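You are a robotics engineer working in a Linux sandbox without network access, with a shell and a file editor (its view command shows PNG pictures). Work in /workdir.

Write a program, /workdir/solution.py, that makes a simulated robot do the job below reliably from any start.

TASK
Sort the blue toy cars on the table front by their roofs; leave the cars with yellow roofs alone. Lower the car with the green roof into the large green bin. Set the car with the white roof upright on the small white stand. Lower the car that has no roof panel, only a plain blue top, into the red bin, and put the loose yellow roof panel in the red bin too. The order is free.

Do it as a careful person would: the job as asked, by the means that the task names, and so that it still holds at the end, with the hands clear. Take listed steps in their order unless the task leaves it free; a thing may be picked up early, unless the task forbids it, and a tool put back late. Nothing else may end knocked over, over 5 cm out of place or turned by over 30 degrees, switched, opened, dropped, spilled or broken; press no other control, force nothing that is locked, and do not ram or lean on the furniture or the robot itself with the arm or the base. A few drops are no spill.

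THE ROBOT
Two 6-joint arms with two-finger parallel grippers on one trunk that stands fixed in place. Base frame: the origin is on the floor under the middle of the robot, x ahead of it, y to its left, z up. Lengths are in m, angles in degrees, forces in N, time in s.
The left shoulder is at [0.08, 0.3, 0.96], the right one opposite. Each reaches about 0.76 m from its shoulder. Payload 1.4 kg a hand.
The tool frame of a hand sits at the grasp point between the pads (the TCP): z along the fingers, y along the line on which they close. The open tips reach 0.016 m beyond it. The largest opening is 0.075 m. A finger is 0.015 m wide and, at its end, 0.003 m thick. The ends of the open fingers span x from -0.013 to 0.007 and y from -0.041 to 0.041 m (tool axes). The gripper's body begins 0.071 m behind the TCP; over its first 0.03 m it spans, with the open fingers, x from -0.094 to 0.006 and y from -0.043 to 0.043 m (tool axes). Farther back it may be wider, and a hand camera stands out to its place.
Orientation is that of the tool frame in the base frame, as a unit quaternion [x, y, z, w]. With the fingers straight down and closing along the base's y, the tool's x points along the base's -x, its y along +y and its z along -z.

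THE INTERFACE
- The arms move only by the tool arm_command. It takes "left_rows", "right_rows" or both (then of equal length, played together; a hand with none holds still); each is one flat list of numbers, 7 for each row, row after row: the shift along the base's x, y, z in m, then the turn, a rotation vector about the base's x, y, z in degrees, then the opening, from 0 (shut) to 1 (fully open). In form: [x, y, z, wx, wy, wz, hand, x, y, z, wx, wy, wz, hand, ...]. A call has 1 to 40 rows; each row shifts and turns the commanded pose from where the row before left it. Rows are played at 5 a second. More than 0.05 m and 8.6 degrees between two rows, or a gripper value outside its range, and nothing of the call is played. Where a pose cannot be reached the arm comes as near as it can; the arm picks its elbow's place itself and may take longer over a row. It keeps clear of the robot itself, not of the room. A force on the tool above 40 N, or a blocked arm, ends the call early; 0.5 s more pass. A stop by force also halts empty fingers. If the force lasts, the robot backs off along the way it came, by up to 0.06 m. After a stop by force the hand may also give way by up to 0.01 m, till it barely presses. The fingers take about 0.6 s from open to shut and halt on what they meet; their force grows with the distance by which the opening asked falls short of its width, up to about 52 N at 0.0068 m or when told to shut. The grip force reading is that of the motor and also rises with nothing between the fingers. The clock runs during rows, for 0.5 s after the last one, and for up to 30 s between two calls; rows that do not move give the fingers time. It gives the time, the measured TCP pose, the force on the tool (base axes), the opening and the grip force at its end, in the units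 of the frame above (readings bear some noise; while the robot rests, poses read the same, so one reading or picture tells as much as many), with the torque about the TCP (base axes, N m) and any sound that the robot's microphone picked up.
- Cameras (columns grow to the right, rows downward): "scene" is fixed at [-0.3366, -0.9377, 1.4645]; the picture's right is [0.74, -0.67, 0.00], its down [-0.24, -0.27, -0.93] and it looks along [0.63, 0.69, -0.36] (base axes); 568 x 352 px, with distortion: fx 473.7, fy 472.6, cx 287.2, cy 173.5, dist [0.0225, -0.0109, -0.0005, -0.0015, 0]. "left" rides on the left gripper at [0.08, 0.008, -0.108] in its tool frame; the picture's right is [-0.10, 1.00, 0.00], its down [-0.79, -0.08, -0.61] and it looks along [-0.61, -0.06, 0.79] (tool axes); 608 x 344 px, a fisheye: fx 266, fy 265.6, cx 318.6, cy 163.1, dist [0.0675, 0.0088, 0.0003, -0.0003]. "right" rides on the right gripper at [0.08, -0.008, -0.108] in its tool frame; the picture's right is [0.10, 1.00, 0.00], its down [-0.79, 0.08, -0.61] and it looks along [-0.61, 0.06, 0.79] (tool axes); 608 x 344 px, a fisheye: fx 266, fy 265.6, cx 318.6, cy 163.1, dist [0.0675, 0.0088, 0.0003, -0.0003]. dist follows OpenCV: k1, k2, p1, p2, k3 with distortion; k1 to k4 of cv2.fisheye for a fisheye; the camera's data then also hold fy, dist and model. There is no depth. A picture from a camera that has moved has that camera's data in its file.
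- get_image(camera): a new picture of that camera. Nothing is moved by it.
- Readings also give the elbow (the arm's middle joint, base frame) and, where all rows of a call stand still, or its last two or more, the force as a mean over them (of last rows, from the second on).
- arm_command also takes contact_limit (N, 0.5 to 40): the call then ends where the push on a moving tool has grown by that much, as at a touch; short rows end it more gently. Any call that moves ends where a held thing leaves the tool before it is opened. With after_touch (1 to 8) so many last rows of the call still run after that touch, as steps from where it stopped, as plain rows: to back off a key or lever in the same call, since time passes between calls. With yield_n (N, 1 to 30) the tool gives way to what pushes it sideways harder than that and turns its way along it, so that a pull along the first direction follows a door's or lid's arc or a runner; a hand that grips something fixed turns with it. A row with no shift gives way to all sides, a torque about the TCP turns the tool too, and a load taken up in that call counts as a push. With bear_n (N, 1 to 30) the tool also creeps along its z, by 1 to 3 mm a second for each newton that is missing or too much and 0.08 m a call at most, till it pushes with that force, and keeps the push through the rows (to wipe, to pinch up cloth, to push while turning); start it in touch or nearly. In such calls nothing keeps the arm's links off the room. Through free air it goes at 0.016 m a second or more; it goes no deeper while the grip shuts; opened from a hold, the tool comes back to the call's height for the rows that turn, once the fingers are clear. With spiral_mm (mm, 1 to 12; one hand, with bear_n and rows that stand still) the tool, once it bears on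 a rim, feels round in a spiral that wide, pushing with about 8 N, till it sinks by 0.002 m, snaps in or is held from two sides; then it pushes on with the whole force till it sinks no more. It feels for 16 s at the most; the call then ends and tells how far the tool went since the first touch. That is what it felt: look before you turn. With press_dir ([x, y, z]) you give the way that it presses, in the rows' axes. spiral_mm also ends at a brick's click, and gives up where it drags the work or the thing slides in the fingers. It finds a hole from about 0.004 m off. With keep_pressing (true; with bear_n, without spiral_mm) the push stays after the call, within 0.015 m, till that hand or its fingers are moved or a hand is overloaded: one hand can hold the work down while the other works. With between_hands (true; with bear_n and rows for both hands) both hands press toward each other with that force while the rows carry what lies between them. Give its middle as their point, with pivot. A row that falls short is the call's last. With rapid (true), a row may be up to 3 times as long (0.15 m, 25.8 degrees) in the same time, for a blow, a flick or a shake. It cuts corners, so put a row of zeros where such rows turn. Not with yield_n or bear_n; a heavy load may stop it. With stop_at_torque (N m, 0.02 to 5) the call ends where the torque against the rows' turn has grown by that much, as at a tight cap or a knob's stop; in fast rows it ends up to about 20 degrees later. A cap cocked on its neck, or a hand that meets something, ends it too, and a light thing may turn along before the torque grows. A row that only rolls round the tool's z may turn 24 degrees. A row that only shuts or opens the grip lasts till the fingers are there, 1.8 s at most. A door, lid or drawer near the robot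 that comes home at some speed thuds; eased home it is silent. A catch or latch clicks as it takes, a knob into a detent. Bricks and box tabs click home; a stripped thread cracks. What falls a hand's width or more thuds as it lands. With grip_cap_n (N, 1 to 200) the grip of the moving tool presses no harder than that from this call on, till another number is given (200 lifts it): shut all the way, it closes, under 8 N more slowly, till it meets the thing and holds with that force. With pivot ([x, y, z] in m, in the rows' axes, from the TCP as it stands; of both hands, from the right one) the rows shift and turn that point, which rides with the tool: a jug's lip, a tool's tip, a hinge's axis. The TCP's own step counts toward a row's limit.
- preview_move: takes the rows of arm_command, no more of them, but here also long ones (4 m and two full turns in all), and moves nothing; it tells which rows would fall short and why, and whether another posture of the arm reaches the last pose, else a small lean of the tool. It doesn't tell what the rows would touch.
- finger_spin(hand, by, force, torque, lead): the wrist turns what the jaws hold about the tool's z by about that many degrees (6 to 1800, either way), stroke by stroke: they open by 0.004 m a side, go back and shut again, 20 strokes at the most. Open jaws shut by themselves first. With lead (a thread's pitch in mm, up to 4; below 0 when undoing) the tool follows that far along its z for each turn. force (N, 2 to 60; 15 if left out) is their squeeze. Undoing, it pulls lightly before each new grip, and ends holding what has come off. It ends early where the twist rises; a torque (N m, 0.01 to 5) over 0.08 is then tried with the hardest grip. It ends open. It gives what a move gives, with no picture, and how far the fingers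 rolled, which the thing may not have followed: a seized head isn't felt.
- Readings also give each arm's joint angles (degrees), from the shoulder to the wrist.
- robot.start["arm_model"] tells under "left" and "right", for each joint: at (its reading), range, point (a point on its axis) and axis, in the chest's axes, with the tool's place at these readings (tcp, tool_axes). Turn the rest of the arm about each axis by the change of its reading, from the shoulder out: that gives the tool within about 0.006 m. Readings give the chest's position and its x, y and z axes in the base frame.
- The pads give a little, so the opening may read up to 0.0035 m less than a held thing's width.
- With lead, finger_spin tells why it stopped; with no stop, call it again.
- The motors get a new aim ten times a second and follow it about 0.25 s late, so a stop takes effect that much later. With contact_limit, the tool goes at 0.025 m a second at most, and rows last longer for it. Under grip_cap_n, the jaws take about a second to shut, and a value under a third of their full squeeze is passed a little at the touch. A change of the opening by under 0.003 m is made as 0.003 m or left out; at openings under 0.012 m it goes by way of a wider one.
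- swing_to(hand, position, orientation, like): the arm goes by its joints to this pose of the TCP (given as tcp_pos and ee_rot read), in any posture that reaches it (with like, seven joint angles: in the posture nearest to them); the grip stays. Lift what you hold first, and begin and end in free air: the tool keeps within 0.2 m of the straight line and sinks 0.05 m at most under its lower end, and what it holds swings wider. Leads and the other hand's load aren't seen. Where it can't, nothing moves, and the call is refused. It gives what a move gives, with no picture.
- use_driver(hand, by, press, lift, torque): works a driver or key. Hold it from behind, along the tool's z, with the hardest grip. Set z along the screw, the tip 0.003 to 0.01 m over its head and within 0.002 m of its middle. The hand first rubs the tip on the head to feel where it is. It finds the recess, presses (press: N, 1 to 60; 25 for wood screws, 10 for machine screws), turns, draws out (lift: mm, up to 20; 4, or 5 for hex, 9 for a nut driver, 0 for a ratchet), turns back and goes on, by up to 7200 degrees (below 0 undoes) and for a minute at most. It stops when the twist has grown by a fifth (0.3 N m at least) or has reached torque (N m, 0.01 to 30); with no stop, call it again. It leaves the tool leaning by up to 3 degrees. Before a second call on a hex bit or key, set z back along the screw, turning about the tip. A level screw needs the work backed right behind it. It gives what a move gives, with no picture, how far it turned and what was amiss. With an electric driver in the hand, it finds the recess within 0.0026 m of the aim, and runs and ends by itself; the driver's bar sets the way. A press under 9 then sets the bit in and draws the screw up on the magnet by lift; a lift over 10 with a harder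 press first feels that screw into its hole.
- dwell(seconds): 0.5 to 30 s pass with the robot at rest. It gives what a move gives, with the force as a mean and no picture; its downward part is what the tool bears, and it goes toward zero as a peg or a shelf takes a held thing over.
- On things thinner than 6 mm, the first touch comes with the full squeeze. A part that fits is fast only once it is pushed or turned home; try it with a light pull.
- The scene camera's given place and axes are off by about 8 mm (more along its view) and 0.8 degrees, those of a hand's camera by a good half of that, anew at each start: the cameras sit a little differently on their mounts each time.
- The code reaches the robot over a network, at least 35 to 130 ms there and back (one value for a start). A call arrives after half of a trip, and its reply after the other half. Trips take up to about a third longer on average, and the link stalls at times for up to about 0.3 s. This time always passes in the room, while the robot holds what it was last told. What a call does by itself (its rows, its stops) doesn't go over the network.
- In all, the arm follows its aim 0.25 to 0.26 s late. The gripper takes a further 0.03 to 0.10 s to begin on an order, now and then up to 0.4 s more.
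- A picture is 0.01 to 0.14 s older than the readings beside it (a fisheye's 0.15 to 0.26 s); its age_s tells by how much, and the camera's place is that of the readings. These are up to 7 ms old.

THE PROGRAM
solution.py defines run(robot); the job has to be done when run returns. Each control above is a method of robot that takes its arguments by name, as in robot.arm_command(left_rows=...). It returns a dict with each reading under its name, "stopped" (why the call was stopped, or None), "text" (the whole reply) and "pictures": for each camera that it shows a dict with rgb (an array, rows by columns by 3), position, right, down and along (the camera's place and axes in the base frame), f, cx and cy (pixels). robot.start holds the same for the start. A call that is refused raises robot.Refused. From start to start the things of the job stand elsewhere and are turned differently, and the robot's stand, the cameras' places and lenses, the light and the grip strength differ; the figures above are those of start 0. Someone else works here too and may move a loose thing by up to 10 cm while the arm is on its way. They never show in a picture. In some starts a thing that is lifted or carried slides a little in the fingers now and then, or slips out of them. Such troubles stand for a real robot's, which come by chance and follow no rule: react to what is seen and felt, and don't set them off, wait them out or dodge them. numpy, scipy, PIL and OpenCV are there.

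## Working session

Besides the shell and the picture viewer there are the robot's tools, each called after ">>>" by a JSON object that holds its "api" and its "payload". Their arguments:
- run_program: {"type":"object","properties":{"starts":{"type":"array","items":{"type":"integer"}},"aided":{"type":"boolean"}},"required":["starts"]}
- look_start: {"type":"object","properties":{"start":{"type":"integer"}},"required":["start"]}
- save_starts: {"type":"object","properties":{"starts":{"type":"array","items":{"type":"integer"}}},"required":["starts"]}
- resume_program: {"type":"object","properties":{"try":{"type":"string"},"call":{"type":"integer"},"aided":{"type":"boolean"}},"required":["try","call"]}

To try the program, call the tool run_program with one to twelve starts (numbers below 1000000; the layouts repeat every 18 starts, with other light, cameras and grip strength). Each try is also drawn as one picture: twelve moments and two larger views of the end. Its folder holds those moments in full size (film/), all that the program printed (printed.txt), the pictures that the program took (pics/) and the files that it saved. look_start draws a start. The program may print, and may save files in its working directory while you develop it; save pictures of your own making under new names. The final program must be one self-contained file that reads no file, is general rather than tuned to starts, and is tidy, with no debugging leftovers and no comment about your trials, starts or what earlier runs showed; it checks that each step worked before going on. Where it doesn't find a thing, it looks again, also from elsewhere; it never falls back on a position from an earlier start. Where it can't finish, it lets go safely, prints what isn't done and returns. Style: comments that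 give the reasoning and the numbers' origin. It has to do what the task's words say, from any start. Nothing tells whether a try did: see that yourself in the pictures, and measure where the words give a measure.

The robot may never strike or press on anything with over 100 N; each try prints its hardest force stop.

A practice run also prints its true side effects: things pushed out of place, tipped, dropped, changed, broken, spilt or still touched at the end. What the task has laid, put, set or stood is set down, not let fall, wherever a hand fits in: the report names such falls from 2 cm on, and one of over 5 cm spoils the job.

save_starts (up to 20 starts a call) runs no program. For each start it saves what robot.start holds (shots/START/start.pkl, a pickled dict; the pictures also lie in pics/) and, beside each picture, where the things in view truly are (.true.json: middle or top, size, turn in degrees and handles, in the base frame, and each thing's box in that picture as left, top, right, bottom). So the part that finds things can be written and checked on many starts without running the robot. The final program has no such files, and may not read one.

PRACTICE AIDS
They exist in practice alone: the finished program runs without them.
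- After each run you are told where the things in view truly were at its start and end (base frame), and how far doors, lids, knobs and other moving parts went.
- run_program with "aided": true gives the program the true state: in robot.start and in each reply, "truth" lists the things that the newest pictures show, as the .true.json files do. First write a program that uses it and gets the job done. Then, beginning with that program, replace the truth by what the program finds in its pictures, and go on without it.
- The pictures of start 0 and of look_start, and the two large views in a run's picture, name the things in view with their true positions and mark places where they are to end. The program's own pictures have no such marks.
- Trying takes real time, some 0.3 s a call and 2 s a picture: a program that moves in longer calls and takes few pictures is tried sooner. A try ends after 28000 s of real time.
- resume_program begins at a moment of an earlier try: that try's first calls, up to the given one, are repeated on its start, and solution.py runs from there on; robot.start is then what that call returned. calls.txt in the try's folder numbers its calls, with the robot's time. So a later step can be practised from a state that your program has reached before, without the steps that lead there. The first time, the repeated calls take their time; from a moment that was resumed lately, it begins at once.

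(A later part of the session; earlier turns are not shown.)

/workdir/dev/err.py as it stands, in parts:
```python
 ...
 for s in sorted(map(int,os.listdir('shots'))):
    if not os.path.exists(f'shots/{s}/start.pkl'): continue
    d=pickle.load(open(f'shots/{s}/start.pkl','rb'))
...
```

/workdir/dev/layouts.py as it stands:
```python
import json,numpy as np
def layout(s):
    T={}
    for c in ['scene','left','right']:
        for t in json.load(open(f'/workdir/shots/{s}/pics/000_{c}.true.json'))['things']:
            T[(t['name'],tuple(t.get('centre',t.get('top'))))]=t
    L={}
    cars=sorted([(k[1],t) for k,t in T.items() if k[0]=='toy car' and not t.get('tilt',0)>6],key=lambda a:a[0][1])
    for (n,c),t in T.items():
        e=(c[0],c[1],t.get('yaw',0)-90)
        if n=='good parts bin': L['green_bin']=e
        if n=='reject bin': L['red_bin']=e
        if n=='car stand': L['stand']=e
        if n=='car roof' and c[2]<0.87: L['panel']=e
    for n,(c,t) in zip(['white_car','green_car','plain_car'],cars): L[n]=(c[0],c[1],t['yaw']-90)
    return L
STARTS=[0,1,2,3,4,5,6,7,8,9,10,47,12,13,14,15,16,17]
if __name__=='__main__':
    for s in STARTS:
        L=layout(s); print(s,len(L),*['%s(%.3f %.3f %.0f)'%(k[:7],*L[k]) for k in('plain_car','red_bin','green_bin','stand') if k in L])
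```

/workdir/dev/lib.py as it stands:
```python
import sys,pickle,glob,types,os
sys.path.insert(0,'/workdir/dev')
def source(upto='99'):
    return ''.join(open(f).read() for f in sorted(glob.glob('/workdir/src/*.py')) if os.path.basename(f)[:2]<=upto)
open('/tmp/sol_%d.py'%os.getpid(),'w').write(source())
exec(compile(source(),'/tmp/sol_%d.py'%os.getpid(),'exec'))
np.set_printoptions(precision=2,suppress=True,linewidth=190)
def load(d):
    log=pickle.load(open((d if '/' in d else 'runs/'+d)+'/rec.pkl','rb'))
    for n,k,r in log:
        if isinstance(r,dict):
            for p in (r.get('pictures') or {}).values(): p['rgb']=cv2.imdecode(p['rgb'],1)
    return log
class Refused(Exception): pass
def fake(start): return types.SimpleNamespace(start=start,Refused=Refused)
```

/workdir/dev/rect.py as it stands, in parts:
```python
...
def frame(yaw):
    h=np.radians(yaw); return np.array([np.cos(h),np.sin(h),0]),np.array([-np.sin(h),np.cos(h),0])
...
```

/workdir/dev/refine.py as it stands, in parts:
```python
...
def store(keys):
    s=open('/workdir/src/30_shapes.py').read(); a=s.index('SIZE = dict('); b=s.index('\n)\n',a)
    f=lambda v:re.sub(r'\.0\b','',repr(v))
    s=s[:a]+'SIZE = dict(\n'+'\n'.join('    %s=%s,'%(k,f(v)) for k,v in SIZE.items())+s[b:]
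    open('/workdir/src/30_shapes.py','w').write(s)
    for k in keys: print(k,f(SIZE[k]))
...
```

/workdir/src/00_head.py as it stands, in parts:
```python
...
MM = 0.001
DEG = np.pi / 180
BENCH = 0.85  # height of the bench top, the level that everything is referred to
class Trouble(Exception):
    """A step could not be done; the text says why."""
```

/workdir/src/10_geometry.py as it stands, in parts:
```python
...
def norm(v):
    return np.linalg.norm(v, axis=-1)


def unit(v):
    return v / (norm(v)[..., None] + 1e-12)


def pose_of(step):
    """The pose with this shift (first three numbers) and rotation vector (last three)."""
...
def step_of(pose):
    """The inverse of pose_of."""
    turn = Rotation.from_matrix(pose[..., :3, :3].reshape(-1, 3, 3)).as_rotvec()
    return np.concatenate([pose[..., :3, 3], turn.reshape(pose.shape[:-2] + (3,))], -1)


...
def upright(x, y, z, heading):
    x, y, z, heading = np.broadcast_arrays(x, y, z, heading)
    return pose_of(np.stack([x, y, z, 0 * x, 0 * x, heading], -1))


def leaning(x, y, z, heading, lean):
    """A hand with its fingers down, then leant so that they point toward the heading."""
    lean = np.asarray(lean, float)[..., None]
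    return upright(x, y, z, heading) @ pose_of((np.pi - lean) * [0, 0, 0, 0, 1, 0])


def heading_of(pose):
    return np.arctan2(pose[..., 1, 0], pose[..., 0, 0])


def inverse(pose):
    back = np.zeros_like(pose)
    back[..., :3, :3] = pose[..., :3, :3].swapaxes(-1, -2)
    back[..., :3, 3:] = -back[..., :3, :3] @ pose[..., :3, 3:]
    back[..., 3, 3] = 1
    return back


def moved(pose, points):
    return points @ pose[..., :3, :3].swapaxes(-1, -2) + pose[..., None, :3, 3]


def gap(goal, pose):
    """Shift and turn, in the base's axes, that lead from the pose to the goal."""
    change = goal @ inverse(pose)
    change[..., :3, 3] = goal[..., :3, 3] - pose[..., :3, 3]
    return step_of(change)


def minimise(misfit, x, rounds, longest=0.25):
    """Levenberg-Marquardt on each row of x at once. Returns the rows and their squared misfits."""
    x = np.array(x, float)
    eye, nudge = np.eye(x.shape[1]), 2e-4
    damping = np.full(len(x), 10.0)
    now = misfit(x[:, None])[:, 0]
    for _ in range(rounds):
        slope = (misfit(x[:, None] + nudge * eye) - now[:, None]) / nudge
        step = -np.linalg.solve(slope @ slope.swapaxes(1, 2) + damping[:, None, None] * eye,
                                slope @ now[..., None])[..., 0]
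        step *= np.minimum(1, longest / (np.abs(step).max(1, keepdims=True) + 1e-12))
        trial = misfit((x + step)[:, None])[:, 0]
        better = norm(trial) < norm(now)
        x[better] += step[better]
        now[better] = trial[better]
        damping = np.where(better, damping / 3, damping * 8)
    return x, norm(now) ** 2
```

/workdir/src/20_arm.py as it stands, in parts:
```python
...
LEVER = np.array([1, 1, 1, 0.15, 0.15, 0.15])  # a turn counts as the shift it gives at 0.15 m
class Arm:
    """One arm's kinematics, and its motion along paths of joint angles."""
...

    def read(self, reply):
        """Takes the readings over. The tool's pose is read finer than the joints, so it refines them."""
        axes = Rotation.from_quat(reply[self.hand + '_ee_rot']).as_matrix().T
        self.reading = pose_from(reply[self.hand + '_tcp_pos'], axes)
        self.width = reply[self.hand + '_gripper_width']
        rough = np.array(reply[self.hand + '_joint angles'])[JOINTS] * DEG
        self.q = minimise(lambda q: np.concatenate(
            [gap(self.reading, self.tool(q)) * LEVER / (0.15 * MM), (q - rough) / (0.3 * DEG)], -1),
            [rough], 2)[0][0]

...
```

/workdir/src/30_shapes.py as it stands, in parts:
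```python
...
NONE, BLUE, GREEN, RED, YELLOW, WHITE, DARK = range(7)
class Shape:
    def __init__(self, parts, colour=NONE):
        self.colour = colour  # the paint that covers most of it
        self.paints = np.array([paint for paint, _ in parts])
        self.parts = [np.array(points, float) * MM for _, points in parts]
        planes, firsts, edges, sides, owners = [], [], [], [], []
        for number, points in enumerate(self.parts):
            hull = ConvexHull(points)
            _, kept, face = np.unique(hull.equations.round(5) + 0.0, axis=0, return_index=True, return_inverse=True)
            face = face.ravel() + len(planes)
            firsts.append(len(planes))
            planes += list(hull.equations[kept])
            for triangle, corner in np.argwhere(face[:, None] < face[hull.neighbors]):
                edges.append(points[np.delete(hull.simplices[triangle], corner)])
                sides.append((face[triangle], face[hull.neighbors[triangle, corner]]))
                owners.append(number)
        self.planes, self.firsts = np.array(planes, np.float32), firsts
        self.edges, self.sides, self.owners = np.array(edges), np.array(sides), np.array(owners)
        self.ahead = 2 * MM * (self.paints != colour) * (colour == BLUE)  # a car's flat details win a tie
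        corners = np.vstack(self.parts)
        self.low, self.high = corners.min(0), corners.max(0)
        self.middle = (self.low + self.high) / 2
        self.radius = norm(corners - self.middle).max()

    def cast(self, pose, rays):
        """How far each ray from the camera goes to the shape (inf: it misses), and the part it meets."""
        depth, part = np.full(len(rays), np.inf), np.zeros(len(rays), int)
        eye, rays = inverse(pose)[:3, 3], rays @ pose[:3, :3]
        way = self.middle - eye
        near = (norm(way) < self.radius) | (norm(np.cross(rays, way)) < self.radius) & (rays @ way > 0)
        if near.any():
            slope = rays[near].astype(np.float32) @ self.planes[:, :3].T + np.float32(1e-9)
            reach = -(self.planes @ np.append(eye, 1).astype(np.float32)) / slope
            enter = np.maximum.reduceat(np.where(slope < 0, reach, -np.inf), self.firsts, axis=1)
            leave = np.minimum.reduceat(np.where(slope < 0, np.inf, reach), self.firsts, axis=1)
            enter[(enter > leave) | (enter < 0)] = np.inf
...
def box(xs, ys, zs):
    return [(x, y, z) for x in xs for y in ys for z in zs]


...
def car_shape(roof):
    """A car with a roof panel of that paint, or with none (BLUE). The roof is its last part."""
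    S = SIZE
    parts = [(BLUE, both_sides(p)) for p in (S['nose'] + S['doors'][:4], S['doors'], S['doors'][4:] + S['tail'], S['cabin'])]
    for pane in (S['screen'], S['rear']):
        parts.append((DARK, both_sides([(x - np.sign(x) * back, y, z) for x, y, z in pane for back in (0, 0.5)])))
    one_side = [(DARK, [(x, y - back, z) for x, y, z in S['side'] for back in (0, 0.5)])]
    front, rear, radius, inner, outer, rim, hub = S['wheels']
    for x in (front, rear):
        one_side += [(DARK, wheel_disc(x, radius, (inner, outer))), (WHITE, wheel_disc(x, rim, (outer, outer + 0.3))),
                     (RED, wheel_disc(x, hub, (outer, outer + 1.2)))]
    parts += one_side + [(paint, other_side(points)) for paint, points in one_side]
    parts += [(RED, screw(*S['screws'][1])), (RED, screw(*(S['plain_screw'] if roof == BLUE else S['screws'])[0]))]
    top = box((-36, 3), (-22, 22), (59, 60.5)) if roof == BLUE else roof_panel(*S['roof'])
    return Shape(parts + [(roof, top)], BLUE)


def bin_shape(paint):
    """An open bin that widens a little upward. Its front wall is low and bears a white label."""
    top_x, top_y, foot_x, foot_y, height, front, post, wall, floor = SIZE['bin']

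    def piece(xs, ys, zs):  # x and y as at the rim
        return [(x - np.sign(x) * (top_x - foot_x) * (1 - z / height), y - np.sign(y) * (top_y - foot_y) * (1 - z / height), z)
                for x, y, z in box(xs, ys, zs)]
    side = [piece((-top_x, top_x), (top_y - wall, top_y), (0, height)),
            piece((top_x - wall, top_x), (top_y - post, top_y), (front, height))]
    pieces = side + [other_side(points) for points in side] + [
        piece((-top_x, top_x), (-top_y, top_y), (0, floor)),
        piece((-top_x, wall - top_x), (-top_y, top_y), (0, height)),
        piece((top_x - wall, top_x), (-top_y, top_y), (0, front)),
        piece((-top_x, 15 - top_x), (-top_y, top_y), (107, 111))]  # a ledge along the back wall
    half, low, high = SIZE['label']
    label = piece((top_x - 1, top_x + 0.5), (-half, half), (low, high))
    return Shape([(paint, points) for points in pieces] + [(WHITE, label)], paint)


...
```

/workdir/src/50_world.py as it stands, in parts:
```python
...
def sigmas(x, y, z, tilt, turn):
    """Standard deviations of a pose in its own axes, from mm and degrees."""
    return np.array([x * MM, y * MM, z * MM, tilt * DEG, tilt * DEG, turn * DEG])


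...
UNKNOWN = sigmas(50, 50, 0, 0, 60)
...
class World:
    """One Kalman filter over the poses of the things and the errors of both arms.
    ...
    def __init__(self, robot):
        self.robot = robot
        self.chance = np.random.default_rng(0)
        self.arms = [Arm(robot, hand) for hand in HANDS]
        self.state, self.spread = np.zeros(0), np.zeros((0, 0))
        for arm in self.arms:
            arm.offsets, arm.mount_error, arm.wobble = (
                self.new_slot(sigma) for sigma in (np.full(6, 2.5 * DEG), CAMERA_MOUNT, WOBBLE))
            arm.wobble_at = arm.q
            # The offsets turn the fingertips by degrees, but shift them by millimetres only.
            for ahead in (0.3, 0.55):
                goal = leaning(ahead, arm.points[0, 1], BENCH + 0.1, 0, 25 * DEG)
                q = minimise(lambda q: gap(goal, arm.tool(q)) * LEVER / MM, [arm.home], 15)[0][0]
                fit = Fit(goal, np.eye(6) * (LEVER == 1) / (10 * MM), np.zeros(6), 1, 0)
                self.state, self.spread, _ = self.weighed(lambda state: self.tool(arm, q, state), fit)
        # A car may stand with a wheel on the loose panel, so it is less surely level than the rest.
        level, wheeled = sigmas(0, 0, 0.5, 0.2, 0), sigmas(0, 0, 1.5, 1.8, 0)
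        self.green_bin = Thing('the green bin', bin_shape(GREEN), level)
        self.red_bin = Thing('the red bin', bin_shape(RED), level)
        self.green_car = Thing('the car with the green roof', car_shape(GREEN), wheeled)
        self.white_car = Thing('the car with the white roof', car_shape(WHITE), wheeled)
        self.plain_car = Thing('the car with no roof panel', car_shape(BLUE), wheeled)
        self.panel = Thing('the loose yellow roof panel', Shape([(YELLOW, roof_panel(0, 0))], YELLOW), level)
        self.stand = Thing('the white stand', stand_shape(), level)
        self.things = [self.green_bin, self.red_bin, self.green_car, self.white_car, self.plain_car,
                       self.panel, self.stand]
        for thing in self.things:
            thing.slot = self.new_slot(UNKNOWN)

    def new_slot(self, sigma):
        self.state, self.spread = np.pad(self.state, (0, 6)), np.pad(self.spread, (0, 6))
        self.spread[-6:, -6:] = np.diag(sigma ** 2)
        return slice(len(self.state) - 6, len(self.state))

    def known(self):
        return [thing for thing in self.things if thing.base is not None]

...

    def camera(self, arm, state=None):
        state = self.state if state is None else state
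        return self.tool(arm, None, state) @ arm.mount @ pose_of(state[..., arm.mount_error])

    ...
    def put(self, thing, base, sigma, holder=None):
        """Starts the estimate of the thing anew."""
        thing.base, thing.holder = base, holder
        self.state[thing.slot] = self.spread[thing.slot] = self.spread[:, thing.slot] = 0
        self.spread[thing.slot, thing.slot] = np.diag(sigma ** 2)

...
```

```bash
cd /workdir; python - <<'EOF'
import re
p='src/30_shapes.py'; s=open(p).read()
s=s.replace('''    def __init__(self, parts, colour=NONE):
        self.colour = colour  # the paint that covers most of it
''','''    def __init__(self, parts, colour=NONE, blocks=None):
        self.colour = colour  # the paint that covers most of it
''')
s=s.replace('''        self.radius = norm(corners - self.middle).max()
''','''        self.radius = norm(corners - self.middle).max()
        self.corners = corners[ConvexHull(corners).vertices]
        blocks = [np.array(points) * MM for points in blocks] if blocks else [corners]
        self.blocks = np.array([(points.min(0), points.max(0)) for points in blocks]).swapaxes(0, 1)

    def distance(self, points):
        """From each point to the nearest of the blocks that stand for the shape; below 0 inside."""
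        distance = norm(points - self.middle) - self.radius
        near = distance < 0.1
        out = np.maximum(self.blocks[0] - points[near, None], points[near, None] - self.blocks[1])
        distance[near] = (norm(np.maximum(out, 0)) + np.minimum(out.max(-1), 0)).min(-1)
        return distance
''')
s=s.replace("    return Shape(parts + [(roof, top)], BLUE)","    blocks = [box((-81, 82), (-42, 42), (0, 46)), box((-46, 13), (-29, 29), (46, 65))]\n    return Shape(parts + [(roof, top)], BLUE, blocks)")
s=s.replace('''        piece((-top_x, top_x), (-top_y, top_y), (0, floor)),
''','')
s=s.replace('''    return Shape([(paint, points) for points in pieces] + [(WHITE, label)], paint)''','''    bottom = piece((-top_x, top_x), (-top_y, top_y), (0, floor))
    return Shape([(paint, points) for points in pieces + [bottom]] + [(WHITE, label)], paint, pieces)''')
open(p,'w').write(s)
p='src/10_geometry.py'; s=open(p).read()
s=s.replace("    return np.linalg.norm(v, axis=-1)","    return np.sqrt(np.einsum('...i,...i->...', v, v))")
s=s.replace('''def minimise(''','''def over(value):
    return np.maximum(value, 0)


def joined(*terms):
    """Misfits of many kinds as one vector. The first term has the full number of axes."""
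    return np.concatenate([t if t.ndim == terms[0].ndim else t[..., None] for t in terms], -1)


def minimise(''')
open(p,'w').write(s)
EOF
cat > src/60_room.py <<'EOF'


# ---------------------------------------------------------------- free space

WANTED = 20 * MM  # the clearance that is aimed at: several times the arm's error in following a path
TOP = BENCH + 0.29  # at this height a hand and its load pass over everything


def beads(*knots):
    """Spheres (x, y, z, radius; given in mm) strung so closely that no wall of a bin fits between them."""
    spheres = [knots[0]]
    for start, end in zip(np.array(knots[:-1], float), np.array(knots[1:], float)):
        count = 1 + int(norm(end[:3] - start[:3]) / (9 + min(start[3], end[3])))
        spheres += list(np.linspace(start, end, count + 1)[1:])
    return np.array(spheres) * MM


FINGER = np.vstack([beads((3, 3, 13, 3), (2, 4, -10, 4.5), (-4, 11, -50, 11), (-80, 11, -53, 11)),
                    beads((-3, 3, 13, 3), (-16, 3, -1, 4), (-40, 6, -34, 6))])
PALM = np.vstack([beads((-83, -32, -70, 12), (-5, -32, -70, 12), (-5, 32, -70, 12), (-83, 32, -70, 12),
                        (-83, -20, -70, 12)), beads((-44, 0, -100, 36), (-44, 0, -185, 38))])
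CAR_BEADS = beads((66, 22, 24, 17), (48, 25, 24, 17), (-50, 25, 24, 17), (-65, 22, 24, 17), (-65, -22, 24, 17),
                  (-50, -25, 24, 17), (48, -25, 24, 17), (66, -22, 24, 17), (66, 0, 24, 17))
PANEL_BEADS = beads((17, 22, 6, 6), (-17, 22, 6, 6), (-17, -22, 6, 6), (17, -22, 6, 6), (17, 11, 6, 6))


class Room:
    """What one arm has to keep clear of, as the world is now believed to be."""

    def __init__(self, world, arm, but=None):
        self.world, self.arm = world, arm
        self.load = world.held_by(arm)
        self.obstacles = [(thing.shape, inverse(world.pose(thing)))
                          for thing in world.known() if thing not in (but, self.load)]
        self.other = np.zeros((0, 4))
        other = world.other(arm)
        self.avoid(other, other.q)

    def avoid(self, other, q):
        """Adds the other arm in that posture, as a few large spheres."""
        hand = moved(self.world.tool(other, q), np.array([(-20, 0, -25), (-44, 0, -85), (83, 0, -110)]) * MM)
        spheres = np.column_stack([np.vstack([hand, self.world.limb(other, q)]), [0.06, 0.075, 0.02] + [0.045] * 8])
        self.other = np.vstack([self.other, spheres])

    def distance(self, points):
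        nearest = (np.sqrt((points ** 2).sum(-1)[..., None] - 2 * points @ self.other[:, :3].T
                           + (self.other[:, :3] ** 2).sum(1) + 1e-9) - self.other[:, 3] - WANTED).min(-1)
        for shape, back in self.obstacles:
            nearest = np.minimum(nearest, shape.distance(moved(back, points)))
        if self.world.fence is not None:
            # What stands outside the things of the job is not known: it counts as 0.08 m high from
            # 0.04 m out, rising to 0.22 m, the height of the tallest tool on the bench.
            outside = self.world.outside(points) - 0.04
            above = points[..., 2] - BENCH - np.clip(0.08 + 2 * outside, 0.08, 0.22)
            nearest = np.minimum(nearest, np.maximum(-outside, 0.6 * above))
        return nearest

    def hand_clearance(self, q, width):
        """The room around each sphere of the hand and arm. Only the fingers may come down to the bench."""
        camera = self.arm.mount[:3, 3] / MM
        finger = FINGER + np.multiply.outer(np.broadcast_to(width, q.shape[:-1]), [[0, 0.5, 0, 0]])
        body = np.vstack([PALM, beads((5, 0, -108, 5), (*camera, 5)), beads((*camera, 16))])
        tool = self.world.tool(self.arm, q)
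        points = np.concatenate([moved(tool, finger[..., :3]), moved(tool, finger[..., :3] * [1, -1, 1]),
                                 moved(tool, body[:, :3]), self.world.limb(self.arm, q)], -2)
        distance = self.distance(points)
        rest = slice(2 * len(FINGER), None)
        distance[..., rest] = np.minimum(distance[..., rest], self.world.over_bench(points[..., rest, :]))
        return distance - np.concatenate([FINGER[:, 3], FINGER[:, 3], body[:, 3], [0.04] * 8])

    def load_clearance(self, thing, pose):
        spheres = PANEL_BEADS if thing is self.world.panel else CAR_BEADS
        return self.distance(moved(pose, spheres[:, :3])) - spheres[:, 3]

    def clearance(self, q):
        """As hand_clearance, with the fingers and the load as they are now."""
        room = self.hand_clearance(q, self.arm.width)
        if self.load is None:
            return room
        pose = self.world.tool(self.arm, q) @ self.world.grasp(self.load)
        return joined(room, self.load_clearance(self.load, pose))

    def rise(self, q):
        """Yields postures one above the other: straight up for 25 mm, then giving way more and more."""
        start, room, height = self.world.tool(self.arm, q), self.clearance(q), 0
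        while start[2, 3] + height < TOP:
            height += 12.5 * MM
            free = over(height - 25 * MM)
            give = sigmas(1, 1, 1, 0.7, 0.7) + free * np.array([0.12, 0.12, 0, 1.5, 1.5, 1.5])
            wanted, last = np.minimum(WANTED + 0.2 * free, room + 0.3 * free), q
            q = minimise(lambda q: joined(
                (gap(self.world.tool(self.arm, q), start) - [0, 0, height, 0, 0, 0]) / give,
                over(wanted - self.clearance(q)) / (1.5 * MM), self.arm.strain(q), (q - last) / (6 * DEG)),
                [q], 4)[0][0]
            yield q

    def line_is_clear(self, first, last):
        """Near its ends the line may be as tight as they are, farther from them it must be roomier."""
        line = np.linspace(first, last, 40)
        tools = self.world.tool(self.arm, line)
        way = np.append(0, np.cumsum(norm(gap(tools[1:], tools[:-1]) * LEVER)))[:, None]
        room = self.clearance(line)
        wanted = np.minimum(WANTED, np.minimum(room[0] + 0.3 * way, room[-1] + 0.3 * (way[-1] - way)))
        low = tools[:, 2, 3] < min(tools[0, 2, 3], tools[-1, 2, 3], BENCH + 0.06) - 2 * MM
        return (room > wanted - 4 * MM).all() and not low.any()

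    def route(self, goal):
        """Postures from here to the goal: both ends are raised until the line between them is clear."""
        ends = [[self.arm.q], [goal]]
        rises = [self.rise(self.arm.q), self.rise(goal)]
        while not self.line_is_clear(ends[0][-1], ends[1][-1]):
            for side in np.argsort([self.world.tool(self.arm, end[-1])[2, 3] for end in ends]):
                higher = next(rises[side], None)
                if higher is not None:
                    ends[side].append(higher)
                    break
            else:
                if not all(self.line_is_clear(end[-1], self.arm.rest) for end in ends):
                    raise Trouble(f'there is no clear way for the {self.arm.hand} arm')
                ends[0].append(self.arm.rest)
                break
        return ends[0][1:] + ends[1][::-1]

    def viewpoint(self, point, aside=None):
        """A posture that looks down at the point from about 0.25 m; with aside, from that far on its own side."""
        side = np.sign(self.arm.points[0, 1])
        ahead = unit(np.array([0, -0.22, 1]))  # the fingers hide the lower half of the picture

        def misfit(q):
            tool = self.world.tool(self.arm, q)
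            camera = tool @ self.arm.mount
            ray = point - camera[..., :3, 3]
            apart = side * (tool[..., 1, 3] - point[1]) - (-1 if aside is None else aside)
            return joined((unit(ray) - camera[..., :3, :3] @ ahead) / (5 * DEG), (norm(ray) - 0.25) / 0.05,
                          (unit(ray)[..., 2] + 0.8) / 0.12, over(-apart) / 0.01, over(0.22 - tool[..., 0, 3]) / 0.01,
                          over(BENCH + 0.16 - tool[..., 2, 3]) / 0.01, over(2.5 * WANTED - self.clearance(q)) / 0.008,
                          self.arm.strain(q), (q - self.arm.rest) / (50 * DEG))
        postures, costs = minimise(misfit, self.arm.rest + np.outer([-0.8, 0, 0.8], [1, 0, 0, 0, 0, 0]), 30)
        return postures[costs.argmin()]
EOF
cat > src/70_plan.py <<'EOF'


# ---------------------------------------------------------------- planning a move of one thing

OPEN = 0.075
TIP = np.array([(x, y, 0.016) for x in (-0.005, 0.006) for y in (-0.5, 0.5)])  # y is in openings


def crowding(clearance):
    return (over(WANTED - clearance) / (8 * MM)) ** 2


class Grip:
    """A way to take a thing. In its frame z points out of the thing and the fingers close along y;
    its origin is where the lowest corner of the fingertips belongs. The hand may lean about y."""

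    def __init__(self, frame, width, leeway, dislike=0.0):
        self.frame, self.width, self.leeway, self.dislike = frame, width, leeway, dislike

    def misfit(self, tool):
        """For the tool's pose in the thing's frame."""
        local = inverse(self.frame) @ tool
        tips = moved(local, TIP * [1, self.width, 1])
        along, across, _ = np.moveaxis(tips.mean(-2), -1, 0)
        lean = np.arctan2(local[..., 0, 2], -local[..., 2, 2])
        return np.stack([tips[..., 2].min(-1) / (0.2 * MM), across / (0.2 * MM), (along / self.leeway) ** 2 * 3,
                         along / self.leeway, local[..., 0, 1] / (0.4 * DEG), local[..., 2, 1] / (1.5 * DEG),
                         (lean - 25 * DEG) / (25 * DEG), over(np.abs(lean - 33 * DEG) - 53 * DEG) / DEG,
                         self.dislike + 0 * lean], -1)


def grips_of(thing):
    """A car is 84 mm wide, so it is taken by its cabin, with the fingertips just above its shoulders.
    A roof panel, on a car or loose, can also be taken by its front and rear edges."""
    if thing.shape.colour == YELLOW:
        ways = [(0, 0, 0, 0.057, 1), (0, 0, 90, 0.045, 0)]
    else:
        ways = [(-16, 49, 0, 0.057, 0)] + [(-18, 57, 90, 0.045, 6)] * (thing.shape.paints[-1] != BLUE)
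    return [Grip(upright(x * MM, 0, z * MM, (turn + half) * DEG), width, 10 * MM, dislike)
            for x, z, turn, width, dislike in ways for half in (0, 180)]


class Site:
    """Where a thing is to rest: at the frame's origin, either way round, give or take so much."""

    def __init__(self, frame, shift, turn, tilt, fall, opening=OPEN, on_bench=False):
        self.frame, self.opening, self.on_bench = frame, opening, on_bench
        self.shift, self.turn, self.tilt, self.fall = shift * MM, turn * DEG, tilt * DEG, fall * MM
        self.roomy = shift > 5

    def samples(self, chance, count):
        x, y = chance.normal(0, min(self.shift, 0.06) * 0.7, (2, count))
        turn = chance.normal(0, min(self.turn, 4), count) + np.pi * chance.integers(2, size=count)
        return self.frame @ upright(x, y, 0, turn)

    def misfit(self, room, thing, pose, tool, width):
        local = inverse(self.frame) @ pose
        lowest = moved(local, thing.shape.corners)[..., 2].min(-1) - thing.shape.low[2]
        tips = moved(inverse(self.frame) @ tool, TIP * [1, width, 1])[..., 2].min(-1)
        fall = moved(local, thing.shape.middle[None])[..., 0, 2] - thing.shape.middle[2]
        # From 2 cm on it is a drop, not a setting down.
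        terms = [local[..., :2, 3] / self.shift, local[..., 1, 0] / self.turn, local[..., :2, 2] / self.tilt,
                 fall / self.fall, over(fall - 14 * MM) / (1.5 * MM), over(-np.minimum(lowest, tips)) / (0.2 * MM)]
        if self.roomy:
            terms.append(crowding(room.load_clearance(thing, pose)))
        if self.on_bench:
            terms.append(over(room.world.outside(moved(pose, thing.shape.corners), bench=True).max(-1) + 5 * MM) / MM)
        return joined(*terms)


def exactly(pose):
    return Site(pose, 0.2, 0.2, 0.2, 0.2)


class Plan:
    def __init__(self, cost, arm, grip, grasp, postures, room):
        self.cost, self.arm, self.grip, self.grasp = cost, arm, grip, grasp
        self.postures, self.room = postures, room


def plans_for(world, arm, thing, source, target):
    """For each grip the best way to take the thing at the source and set it down at the target."""
    room, chance, plans = Room(world, arm, but=thing), world.chance, []
    for grip in grips_of(thing):
        count = 60
        lean, along = chance.uniform(-10 * DEG, 85 * DEG, count), chance.uniform(-1, 1, count) * grip.leeway
        grasps = grip.frame @ leaning(along - 0.016 * np.sin(lean), 0, 0.016 * np.cos(lean) + 0.004, 0, lean)
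        starts = source.samples(chance, count) if source.roomy else source.frame
        tools = np.concatenate([starts @ grasps, target.samples(chance, count) @ grasps])
        postures, costs = world.postures_for(arm, tools)
        hopeful = np.argsort(costs[:count] + costs[count:])[:16]
        if (costs[:count] + costs[count:]).min() > 60 ** 2:
            continue

        def misfit(x):
            grasp, terms = pose_of(x[..., 12:] * [.2, .2, .2, 1, 1, 1]), []
            grasp = grip.frame @ leaning(0, 0, 0, 0, 30 * DEG) @ grasp
            for site, q in ((source, x[..., :6]), (target, x[..., 6:12])):
                tool, width = world.tool(arm, q), min(OPEN, grip.width + site.opening)
                terms += [site.misfit(room, thing, tool @ inverse(grasp), tool, grip.width),
                          crowding(room.hand_clearance(q, width)), arm.strain(q)]
            return joined(grip.misfit(grasp), *terms)
        steps = step_of(inverse(grip.frame @ leaning(0, 0, 0, 0, 30 * DEG)) @ grasps) / [.2, .2, .2, 1, 1, 1]
        x = np.hstack([postures[:count], postures[count:], steps])[hopeful]
        for keep, rounds in ((8, 0), (3, 15), (1, 40)):
            x, costs = minimise(misfit, x, rounds)
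            x, costs = x[np.argsort(costs)[:keep]], np.sort(costs)
        grasp = grip.frame @ leaning(0, 0, 0, 0, 30 * DEG) @ pose_of(x[0, 12:] * [.2, .2, .2, 1, 1, 1])
        plans.append(Plan(costs[0], arm, grip, grasp, (x[0, :6], x[0, 6:12]), room))
    return plans
EOF
python - <<'EOF'
p='/workdir/src/20_arm.py'; s=open(p).read()
s=s.replace('''    def read(self, reply):''','''    def strain(self, q):
        """A misfit that sets in 12 degrees before a joint's limit and is steep in the last 4."""
        spare = np.minimum(q - self.limits[0], self.limits[1] - q)
        return over(12 * DEG - spare) / (4 * DEG) + over(4 * DEG - spare) / (0.3 * DEG)

    def read(self, reply):''')
open(p,'w').write(s)
p='/workdir/src/50_world.py'; s=open(p).read()
s=s.replace('''        for thing in self.things:
            thing.slot = self.new_slot(UNKNOWN)
''','''        for thing in self.things:
            thing.slot = self.new_slot(UNKNOWN)
        self.fence = self.bench = None
        for arm in self.arms:
            arm.rest = self.postures_for(arm, leaning(0.27, arm.points[0, 1], BENCH + 0.28, 0, 28 * DEG)[None])[0][0]
''')
s=s.replace('''    def camera(self, arm, state=None):''','''    def limb(self, arm, q):
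        """Eight points along the forearm and the wrist."""
        links = arm.links(q + self.state[arm.offsets])
        elbow, wrist, centre = np.moveaxis(moved(links[..., 2:5, :, :], arm.points[2:5, None])[..., 0, :], -2, 0)
        centre = moved(links[..., 5, :, :] @ arm.home_tool, np.array([[-0.044, 0, -0.167]]))[..., 0, :]
        motor = centre + 0.055 * moved(links[..., 3, :, :], arm.motor_side)[..., 0, :] - 0.055 * links[..., 3, :3, 3]
        return np.stack([*np.linspace(elbow, wrist, 6), centre, motor], -2)

    def postures_for(self, arm, tools):
        """The nearest that the arm comes to each of these poses, and how far off that is (mm squared)."""
        base = np.arctan2(*(tools[:, 1::-1, 3] - arm.points[0, 1::-1]).T)
        seeds = np.tile(np.array([0, 25, 80, 70, 90, 0]) * DEG, (len(tools), 1))
        seeds[:, 0] = base
        roll = step_of(inverse(arm.tool(seeds)) @ tools)[:, 5]
        seeds[:, 5] = np.clip(roll * np.sign(arm.axes[5] @ arm.home_tool[:3, 2]), *arm.limits[:, 5])
        return minimise(lambda q: joined(gap(tools[:, None], self.tool(arm, q)) * LEVER / MM, arm.strain(q)), seeds, 16)

    def other(self, arm):
        return self.arms[1 - self.arms.index(arm)]

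    def held_by(self, arm):
        return next((thing for thing in self.things if thing.holder is arm), None)

    def grasp(self, thing):
        """The pose of a held thing in the tool frame."""
        return thing.base @ pose_of(self.state[thing.slot])

    def mark_out(self):
        """The things of the job stand on the bench, so what lies between them is bench. Between them
        and the robot there is nothing that stands higher."""
        feet = np.vstack([moved(self.pose(thing), thing.shape.corners)[:, :2] for thing in self.known()])
        self.bench = ConvexHull(feet).equations
        self.fence = ConvexHull(np.vstack([feet, feet * [0, 1], [(0, -0.6), (0.3, -0.6), (0, 0.6), (0.3, 0.6)]])).equations

    def outside(self, points, bench=False):
        lines = self.bench if bench else self.fence
        return (points[..., :2] @ lines[:, :2].T + lines[:, 2]).max(-1)

    def over_bench(self, points):
        return points[..., 2] - BENCH

    def camera(self, arm, state=None):''')
open(p,'w').write(s)
EOF
python - <<'EOF'
import sys; sys.path.insert(0,'/workdir/dev')
from lib import *
st=pickle.load(open('shots/0/start.pkl','rb')); a=Arm(fake(st),'left')
print(a.home/DEG,a.limits/DEG,a.points,a.axes,a.home_tool,sep='\n')
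EOF
```

```text
[-0.22  4.79 87.43 87.57 90.52 -0.23]
[[-148.  -88.   14.  -88.    2. -118.]
 [ 173.  118.  175.   88.  178.  118.]]
[[0.06 0.3  0.92]
 [0.08 0.3  0.96]
 [0.1  0.3  1.22]
 [0.35 0.3  1.27]
 [0.39 0.3  1.2 ]
 [0.35 0.3  1.16]]
[[ 0.    0.   -1.  ]
 [-0.    1.    0.  ]
 [-0.    1.    0.  ]
 [-0.    1.    0.  ]
 [ 1.    0.    0.  ]
 [-0.   -0.01  1.  ]]
[[-1.    0.    0.    0.31]
 [ 0.    1.    0.01  0.3 ]
 [-0.    0.01 -1.    1.03]
 [ 0.    0.    0.    1.  ]]
```

```bash
cd /workdir; python - <<'EOF'
p='/workdir/src/50_world.py'; s=open(p).read()
a=s.index("        links = arm.links(q + self.state[arm.offsets])\n        elbow"); b=s.index("    def other(self, arm)")
s=s[:a]+'''        joints = moved(arm.links(q + self.state[arm.offsets])[..., 2:5, :, :], arm.points[2:5, None])[..., 0, :]
        elbow, wrist, motor = np.moveaxis(joints, -2, 0)
        return np.stack([*np.linspace(elbow, wrist, 6), (wrist + motor) / 2, motor], -2)

    def postures_for(self, arm, tools):
        """The nearest that the arm comes to each of these poses, and how far off that is (mm squared)."""
        seeds = np.tile(np.array([0, 25, 80, 70, 90, 0]) * DEG, (len(tools), 1))
        seeds[:, 0] = np.arctan2(*(tools[:, 1::-1, 3] - arm.points[0, 1::-1]).T) * arm.axes[0, 2]
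        roll = step_of(inverse(arm.tool(seeds)) @ tools)[:, 5]
        seeds[:, 5] = np.clip(roll * np.sign(arm.axes[5] @ arm.home_tool[:3, 2]), *arm.limits[:, 5])
        return minimise(lambda q: joined(gap(tools[:, None], self.tool(arm, q)) * LEVER / MM, arm.strain(q)), seeds, 16)

'''+s[b:]
open(p,'w').write(s)
EOF
cat > dev/tplan.py <<'EOF'
import sys; sys.path.insert(0,'dev')
from lib import *
from layouts import *
import time
def world_for(s):
    st=pickle.load(open(f'shots/{s}/start.pkl','rb')); w=World(fake(st))
    for k,(x,y,h) in layout(s).items(): w.put(getattr(w,k),upright(x,y,BENCH,h*DEG),UNKNOWN)
    for a in w.arms: a.q=a.rest
    w.mark_out(); return w
def bin_site(w,b): return Site(w.pose(b)@upright(0,0,0.005,0),30,1e4,12,4,opening=0.012)
def describe(w,th,p,tgt):
    g=p.grip; loc=inverse(g.frame)@p.grasp; s='%s %s cost %4.0f lean %3.0f side %2.0f'%(p.arm.hand[0],'L' if g.width<0.05 else 'X',p.cost,np.arctan2(loc[0,2],-loc[2,2])/DEG,loc[2,1]/DEG)
    for q,o in zip(p.postures,(OPEN,min(OPEN,g.width+tgt.opening))): s+=' | clr %2.0f elb %3.0f'%(p.room.hand_clearance(q,o).min()/MM,q[2]/DEG)
    P=w.tool(p.arm,p.postures[1])@inverse(p.grasp); L=inverse(tgt.frame)@P
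    s+=' load %2.0f fall %2.0f tilt %2.0f'%(p.room.load_clearance(th,P).min()/MM,(moved(L,th.shape.middle[None])[0,2]-th.shape.middle[2])/MM,np.arccos(min(1,L[2,2]))/DEG)
    return s
if __name__=='__main__':
  for s in (list(map(int,sys.argv[2:])) or STARTS):
    w=world_for(s)
    for key,th,tgt,arms in (('g',w.green_car,bin_site(w,w.green_bin),[1]),('c',w.plain_car,bin_site(w,w.red_bin),[0]),('p',w.panel,bin_site(w,w.red_bin),[0])):
        if key not in sys.argv[1]: continue
        if key=='p': w.plain_car.base=None
        t=time.time(); P=sorted([p for i in arms for p in plans_for(w,w.arms[i],th,exactly(w.pose(th)),tgt)],key=lambda p:p.cost)
        print(s,key,'%.0fs'%(time.time()-t),describe(w,th,P[0],tgt) if P else None,[round(p.cost) for p in P[1:]],flush=True)
EOF
export OMP_NUM_THREADS=1 OPENBLAS_NUM_THREADS=1; (python dev/tplan.py gp > /tmp/o1 2>&1 &  python dev/tplan.py c > /tmp/o2 2>&1; wait); cat /tmp/o1 /tmp/o2
```

```text
Traceback (most recent call last):
  File "/workdir/dev/tplan.py", line 23, in <module>
    t=time.time(); P=sorted([p for i in arms for p in plans_for(w,w.arms[i],th,exactly(w.pose(th)),tgt)],key=lambda p:p.cost)
                                                      ~~~~~~~~~^^^^^^^^^^^^^^^^^^^^^^^^^^^^^^^^^^^^^^^^
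  File "/tmp/sol_2594.py", line 1144, in plans_for
    for grip in grips_of(thing):
                ~~~~~~~~^^^^^^^
  File "/tmp/sol_2594.py", line 1098, in grips_of
    ways = [(-16, 49, 0, 0.057, 0)] + [(-18, 57, 90, 0.045, 6)] * (thing.shape.paints[-1] != BLUE)
                                      ~~~~~~~~~~~~~~~~~~~~~~~~~~^~~~~~~~~~~~~~~~~~~~~~~~~~~~~~~~~~
TypeError: can't multiply sequence by non-int of type 'numpy.bool'
Traceback (most recent call last):
  File "/workdir/dev/tplan.py", line 23, in <module>
    t=time.time(); P=sorted([p for i in arms for p in plans_for(w,w.arms[i],th,exactly(w.pose(th)),tgt)],key=lambda p:p.cost)
                                                      ~~~~~~~~~^^^^^^^^^^^^^^^^^^^^^^^^^^^^^^^^^^^^^^^^
  File "/tmp/sol_2595.py", line 1144, in plans_for
    for grip in grips_of(thing):
                ~~~~~~~~^^^^^^^
  File "/tmp/sol_2595.py", line 1098, in grips_of
    ways = [(-16, 49, 0, 0.057, 0)] + [(-18, 57, 90, 0.045, 6)] * (thing.shape.paints[-1] != BLUE)
                                      ~~~~~~~~~~~~~~~~~~~~~~~~~~^~~~~~~~~~~~~~~~~~~~~~~~~~~~~~~~~~
TypeError: can't multiply sequence by non-int of type 'numpy.bool'
```

```bash
cd /workdir; sed -i 's/\* (thing.shape.paints\[-1\] != BLUE)/* int(thing.shape.paints[-1] != BLUE)/' src/70_plan.py
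export OMP_NUM_THREADS=1 OPENBLAS_NUM_THREADS=1; (python dev/tplan.py gp > /tmp/o1 2>&1 &  python dev/tplan.py c > /tmp/o2 2>&1; wait); cat /tmp/o1 /tmp/o2
```

```text
0 g 3s r X cost    8 lean  25 side  0 | clr 20 elb  76 | clr 10 elb  88 load 15 fall  4 tilt  3 [38, 59]
0 p 2s l L cost    1 lean  26 side -0 | clr 61 elb  64 | clr 16 elb 108 load 44 fall  0 tilt  0 [5, 16]
1 g 3s r X cost   17 lean  26 side  1 | clr 25 elb  26 | clr 10 elb  25 load 15 fall 11 tilt  3 [66, 215]
1 p 2s l L cost   84 lean  47 side  2 | clr 14 elb  27 | clr  4 elb  22 load 35 fall 17 tilt 28 [88, 102]
2 g 3s r X cost    8 lean  25 side  0 | clr 20 elb  76 | clr 10 elb  87 load 15 fall  4 tilt  3 [39, 58]
2 p 3s l L cost    1 lean  25 side -0 | clr 31 elb  67 | clr 16 elb  65 load 44 fall  0 tilt  1 [7, 16, 1480]
3 g 3s r X cost    8 lean  20 side -0 | clr 21 elb  67 | clr 10 elb  78 load 15 fall  4 tilt  4 [38, 59]
3 p 2s l L cost    1 lean  25 side -0 | clr 63 elb  67 | clr 16 elb  70 load 44 fall  0 tilt  0 [4, 16]
4 g 3s r X cost    8 lean  25 side  0 | clr 20 elb  76 | clr 10 elb  86 load 15 fall  3 tilt  3 [39, 59]
4 p 2s l L cost    1 lean  25 side -0 | clr 63 elb  66 | clr 16 elb  82 load 43 fall  0 tilt  1 [4, 17]
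5 g 3s r X cost    8 lean  25 side  0 | clr 20 elb  76 | clr 10 elb  86 load 15 fall  3 tilt  3 [38, 59]
5 p 2s l L cost    1 lean  34 side  0 | clr 45 elb  71 | clr 16 elb  48 load 37 fall  2 tilt  4 [3, 17]
6 g 4s r X cost    8 lean  25 side  0 | clr 20 elb  90 | clr 10 elb 100 load 15 fall  3 tilt  3 [36, 72, 1525]
6 p 3s l L cost    2 lean  16 side  0 | clr 57 elb  76 | clr 15 elb  46 load 43 fall  1 tilt  3 [10, 16, 1103]
7 g 4s r X cost    8 lean  26 side  0 | clr 20 elb  66 | clr 10 elb  84 load 15 fall  3 tilt  3 [39, 194, 1887]
7 p 2s l L cost    1 lean  25 side -0 | clr 63 elb  75 | clr 16 elb  81 load 43 fall  0 tilt  1 [5, 16]
8 g 3s r X cost    8 lean  20 side  0 | clr 18 elb  75 | clr 10 elb  77 load 15 fall  4 tilt  4 [39, 44]
8 p 3s l L cost    1 lean  26 side  0 | clr 61 elb  57 | clr 16 elb  91 load 43 fall  0 tilt  1 [13, 16, 1384]
9 g 4s r X cost   13 lean  18 side -2 | clr 11 elb  79 | clr 10 elb  72 load 15 fall  4 tilt  2 [36, 98, 1992]
9 p 3s l L cost    2 lean  25 side  0 | clr 62 elb  85 | clr 15 elb  78 load 41 fall  1 tilt  2 [6, 17, 1105]
10 g 3s r X cost    8 lean  22 side  0 | clr 21 elb  72 | clr 10 elb  83 load 15 fall  4 tilt  3 [38, 58]
10 p 3s l L cost    1 lean  25 side -0 | clr 63 elb  67 | clr 16 elb  67 load 43 fall  0 tilt  1 [11, 17, 1655]
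47 g 4s r X cost   10 lean  16 side -1 | clr 12 elb  76 | clr 10 elb  79 load 15 fall  4 tilt  4 [36, 86, 1631]
47 p 2s l L cost    1 lean  26 side -0 | clr 63 elb  82 | clr 16 elb 110 load 43 fall  0 tilt  0 [5, 17]
12 g 3s r X cost   10 lean  20 side -2 | clr 13 elb  65 | clr 10 elb  55 load 15 fall  4 tilt  3 [37, 81]
12 p 3s l L cost    1 lean  28 side -0 | clr 57 elb  70 | clr 16 elb 104 load 44 fall  0 tilt  1 [17, 31, 1582]
13 g 3s r X cost    8 lean  20 side  0 | clr 21 elb  75 | clr 10 elb  78 load 15 fall  4 tilt  4 [39, 43]
13 p 3s l X cost   16 lean  26 side -1 | clr 57 elb  69 | clr 11 elb  68 load 16 fall 10 tilt 20 [18, 19, 1387]
14 g 3s r X cost    8 lean  23 side  0 | clr 20 elb  31 | clr 10 elb  57 load 15 fall  3 tilt  3 [39, 189]
14 p 2s l L cost    1 lean  25 side -0 | clr 40 elb  47 | clr 16 elb  70 load 44 fall  0 tilt  0 [2, 16]
15 g 3s r X cost    8 lean  23 side  0 | clr 36 elb  73 | clr 10 elb  72 load 15 fall  4 tilt  3 [40, 47]
15 p 2s l L cost    3 lean  29 side  0 | clr 55 elb  70 | clr 15 elb  32 load 34 fall  0 tilt  1 [18, 27]
16 g 4s r X cost    8 lean  25 side  0 | clr 20 elb  66 | clr 10 elb  83 load 15 fall  3 tilt  3 [38, 195, 1889]
16 p 2s l L cost    2 lean  -2 side -0 | clr 65 elb  71 | clr 16 elb  47 load 41 fall  1 tilt  3 [3, 17]
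17 g 4s r X cost    8 lean  26 side  0 | clr 20 elb  66 | clr 10 elb  84 load 15 fall  3 tilt  3 [39, 194, 1888]
17 p 2s l L cost    1 lean  26 side  0 | clr 53 elb  74 | clr 16 elb  73 load 43 fall  0 tilt  0 [4, 16]
0 c 1s l X cost    8 lean  22 side  0 | clr 42 elb  61 | clr 10 elb  87 load 15 fall  4 tilt  3 []
1 c 1s l X cost   79 lean  37 side -8 | clr 58 elb  27 | clr  8 elb  24 load 10 fall 16 tilt 20 [542]
2 c 2s l X cost    9 lean  24 side -0 | clr 43 elb  71 | clr 10 elb  70 load 16 fall  5 tilt  4 [1651]
3 c 2s l X cost    8 lean  25 side  0 | clr 43 elb  76 | clr 10 elb  66 load 15 fall  4 tilt  3 [15]
4 c 2s l X cost    8 lean  23 side  1 | clr 54 elb  75 | clr 11 elb  66 load 18 fall  7 tilt  8 [11]
5 c 1s l X cost   15 lean  30 side  1 | clr 42 elb  81 | clr 10 elb  40 load 12 fall  5 tilt  5 []
6 c 2s l X cost    8 lean  24 side  0 | clr 37 elb  79 | clr 10 elb  76 load 16 fall  5 tilt  5 [8]
7 c 2s l X cost    8 lean  33 side  0 | clr 64 elb 109 | clr 10 elb  79 load 16 fall  4 tilt  4 [132]
8 c 1s l X cost    8 lean  21 side -0 | clr 27 elb  74 | clr 10 elb  74 load 16 fall  4 tilt  3 []
9 c 1s l X cost    8 lean  25 side -0 | clr 43 elb 102 | clr 10 elb  74 load 17 fall  6 tilt  6 []
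10 c 1s l X cost    8 lean  31 side  0 | clr 68 elb 103 | clr 10 elb  55 load 16 fall  4 tilt  4 []
47 c 2s l X cost    8 lean  31 side  0 | clr 49 elb  99 | clr 10 elb 104 load 16 fall  4 tilt  4 [13]
12 c 2s l X cost    8 lean  28 side  0 | clr 16 elb  86 | clr 10 elb  88 load 16 fall  4 tilt  4 [760]
13 c 2s l X cost    8 lean  19 side -1 | clr 66 elb  77 | clr 10 elb  65 load 15 fall  4 tilt  3 [1309]
14 c 2s l X cost    8 lean  29 side  0 | clr 43 elb  67 | clr 10 elb  54 load 18 fall  6 tilt  7 [10]
15 c 1s l X cost   14 lean  19 side -1 | clr 50 elb  76 | clr 10 elb  25 load 14 fall 10 tilt  4 []
16 c 1s l X cost    8 lean  24 side -0 | clr 62 elb  90 | clr 10 elb  83 load 16 fall  5 tilt  4 []
17 c 1s l X cost    8 lean  21 side  0 | clr 42 elb  77 | clr 10 elb  42 load 15 fall  4 tilt  4 []
```

```bash
cd /workdir; python - <<'EOF'
p='/workdir/src/70_plan.py'; s=open(p).read()
s=s.replace('''                 fall / self.fall, over(fall - 14 * MM) / (1.5 * MM), over(-np.minimum(lowest, tips)) / (0.2 * MM)]''','''                 lowest / self.fall, over(fall - 14 * MM) / (1.5 * MM), over(-np.minimum(lowest, tips)) / (0.2 * MM)]''')
s=s.replace("hopeful = np.argsort(costs[:count] + costs[count:])[:16]","hopeful = np.argsort(costs[:count] + costs[count:])[:40]")
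s=s.replace("((8, 0), (3, 15), (1, 40))","((10, 0), (3, 15), (1, 40))")
open(p,'w').write(s)
p='/workdir/dev/tplan.py'; s=open(p).read()
s=s.replace("30,1e4,12,4,","30,1e4,8,2,")
s+='''
    if 's' in sys.argv[1]:
        w.green_car.base=w.plain_car.base=w.panel.base=None; th=w.white_car
        tgt=Site(w.pose(w.stand)@upright(0,0,0.031,0),0.5,0.7,1.5,0.7)
        mid=(w.pose(w.green_bin)+w.pose(w.red_bin))[:3,3]/2
        stage=Site(upright(mid[0],mid[1],BENCH,0),80,1e4,0.3,0.3,on_bench=True)
        for nm,src in(('direct',exactly(w.pose(th))),('staged',stage)):
            t=time.time(); P=sorted([p for a in w.arms for p in plans_for(w,a,th,src,tgt)],key=lambda p:p.cost)
            for p in P[:2]:
                S=w.tool(p.arm,p.postures[0])@inverse(p.grasp)
                print(s,nm,'%.0fs'%(time.time()-t),describe(w,th,p,tgt),S[:2,3],round(heading_of(S)/DEG),flush=True)
'''
open(p,'w').write(s)
EOF
export OMP_NUM_THREADS=1 OPENBLAS_NUM_THREADS=1; (python dev/tplan.py s 0 1 6 7 > /tmp/o1 2>&1 &  python dev/tplan.py s 8 14 9 12 > /tmp/o2 2>&1; wait); cat /tmp/o1 /tmp/o2
```

```text
0 direct 2s r X cost    5 lean  67 side -1 | clr 13 elb 141 | clr 29 elb  25 load -8 fall  2 tilt  1 [ 0.48 -0.42] 180
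0 direct 2s r L cost  378 lean  55 side 17 | clr  7 elb  98 | clr 48 elb  19 load -11 fall 18 tilt 19 [ 0.48 -0.42] 180
0 staged 5s r X cost    2 lean  62 side -0 | clr 25 elb  28 | clr 35 elb  26 load -8 fall  0 tilt  0 [0.5  0.04] -31
0 staged 5s r X cost    5 lean  67 side -1 | clr 13 elb  31 | clr 29 elb  25 load -8 fall  2 tilt  1 [0.49 0.04] -70
1 direct 1s r X cost  315 lean  73 side -11 | clr  8 elb 126 | clr 11 elb  18 load -10 fall 20 tilt 20 [ 0.57 -0.42] -180
1 staged 3s l L cost   50 lean  72 side  1 | clr 10 elb  99 | clr 35 elb  23 load -7 fall  3 tilt  4 [0.64 0.07] 76
1 staged 3s l L cost   65 lean  73 side  2 | clr  9 elb  47 | clr 30 elb  22 load -6 fall  5 tilt  6 [0.63 0.07] -49
6 direct 3s r X cost    2 lean  59 side -0 | clr 33 elb 142 | clr 35 elb  31 load -8 fall  1 tilt  0 [ 0.42 -0.42] -180
6 direct 3s r L cost  243 lean  54 side 12 | clr  7 elb 106 | clr 48 elb  20 load -10 fall 15 tilt 15 [ 0.43 -0.42] 180
6 staged 5s r X cost    1 lean  50 side -0 | clr 29 elb  86 | clr 35 elb  26 load -8 fall  0 tilt  0 [0.49 0.05] 74
6 staged 5s r X cost    2 lean  57 side -0 | clr 38 elb  71 | clr 35 elb  26 load -8 fall  0 tilt  0 [0.46 0.04] 161
7 direct 2s r X cost   19 lean  69 side -2 | clr 10 elb 147 | clr 28 elb  23 load -9 fall  5 tilt  4 [ 0.48 -0.37] -180
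7 direct 2s l L cost 2976 lean  76 side 24 | clr -14 elb  18 | clr 37 elb  95 load -8 fall  0 tilt  0 [ 0.47 -0.37] -179
7 staged 4s r X cost    3 lean  66 side -0 | clr 15 elb  97 | clr 35 elb  25 load -8 fall  1 tilt  1 [0.52 0.14] 45
7 staged 4s r X cost   18 lean  69 side -2 | clr 10 elb  84 | clr 28 elb  23 load -9 fall  5 tilt  4 [0.52 0.14] -118
8 direct 2s r X cost    3 lean  65 side -0 | clr 19 elb 132 | clr 30 elb  26 load -8 fall  0 tilt  0 [ 0.48 -0.47] 180
8 direct 2s r L cost  252 lean  56 side 12 | clr  4 elb  95 | clr 48 elb  20 load -9 fall 16 tilt 15 [ 0.48 -0.47] 180
8 staged 3s r X cost    2 lean  58 side -0 | clr 35 elb  37 | clr 35 elb  26 load -8 fall  0 tilt  0 [0.49 0.03] -33
8 staged 3s r X cost    3 lean  65 side -0 | clr 18 elb  34 | clr 30 elb  26 load -8 fall  0 tilt  0 [0.49 0.03] -69
14 direct 1s r X cost  135 lean  71 side -7 | clr  8 elb 139 | clr  9 elb  21 load -9 fall 15 tilt 14 [ 0.52 -0.37] -180
14 staged 3s l L cost   38 lean  60 side  0 | clr 40 elb  40 | clr 43 elb  26 load -8 fall  0 tilt  0 [0.53 0.11] 139
14 staged 3s l L cost   38 lean  63 side  0 | clr 30 elb 114 | clr 43 elb  26 load -8 fall  0 tilt  0 [0.54 0.11] -78
9 direct 3s r X cost    2 lean  59 side  0 | clr 33 elb 141 | clr 36 elb  28 load -8 fall  1 tilt  1 [ 0.42 -0.42] -180
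9 direct 3s r L cost  273 lean  62 side 11 | clr  1 elb 103 | clr 47 elb  20 load -10 fall 14 tilt 14 [ 0.43 -0.42] 180
9 staged 5s r X cost    1 lean  50 side -0 | clr 55 elb  26 | clr 35 elb  26 load -8 fall  0 tilt  0 [0.48 0.08] -22
9 staged 5s r X cost    2 lean  57 side -0 | clr 39 elb  26 | clr 35 elb  26 load -8 fall  0 tilt  0 [0.47 0.06] 151
12 direct 2s r X cost    5 lean  67 side -1 | clr 13 elb 141 | clr 30 elb  25 load -8 fall  2 tilt  2 [ 0.48 -0.42] 180
12 direct 2s r L cost  393 lean  61 side 15 | clr  2 elb  94 | clr 48 elb  19 load -11 fall 18 tilt 18 [ 0.47 -0.42] -180
12 staged 4s r X cost    2 lean  62 side -0 | clr 25 elb  39 | clr 35 elb  26 load -8 fall  0 tilt  0 [0.53 0.07] 99
12 staged 4s r X cost    5 lean  67 side -1 | clr 13 elb  98 | clr 30 elb  25 load -8 fall  2 tilt  1 [0.53 0.07] -155
```

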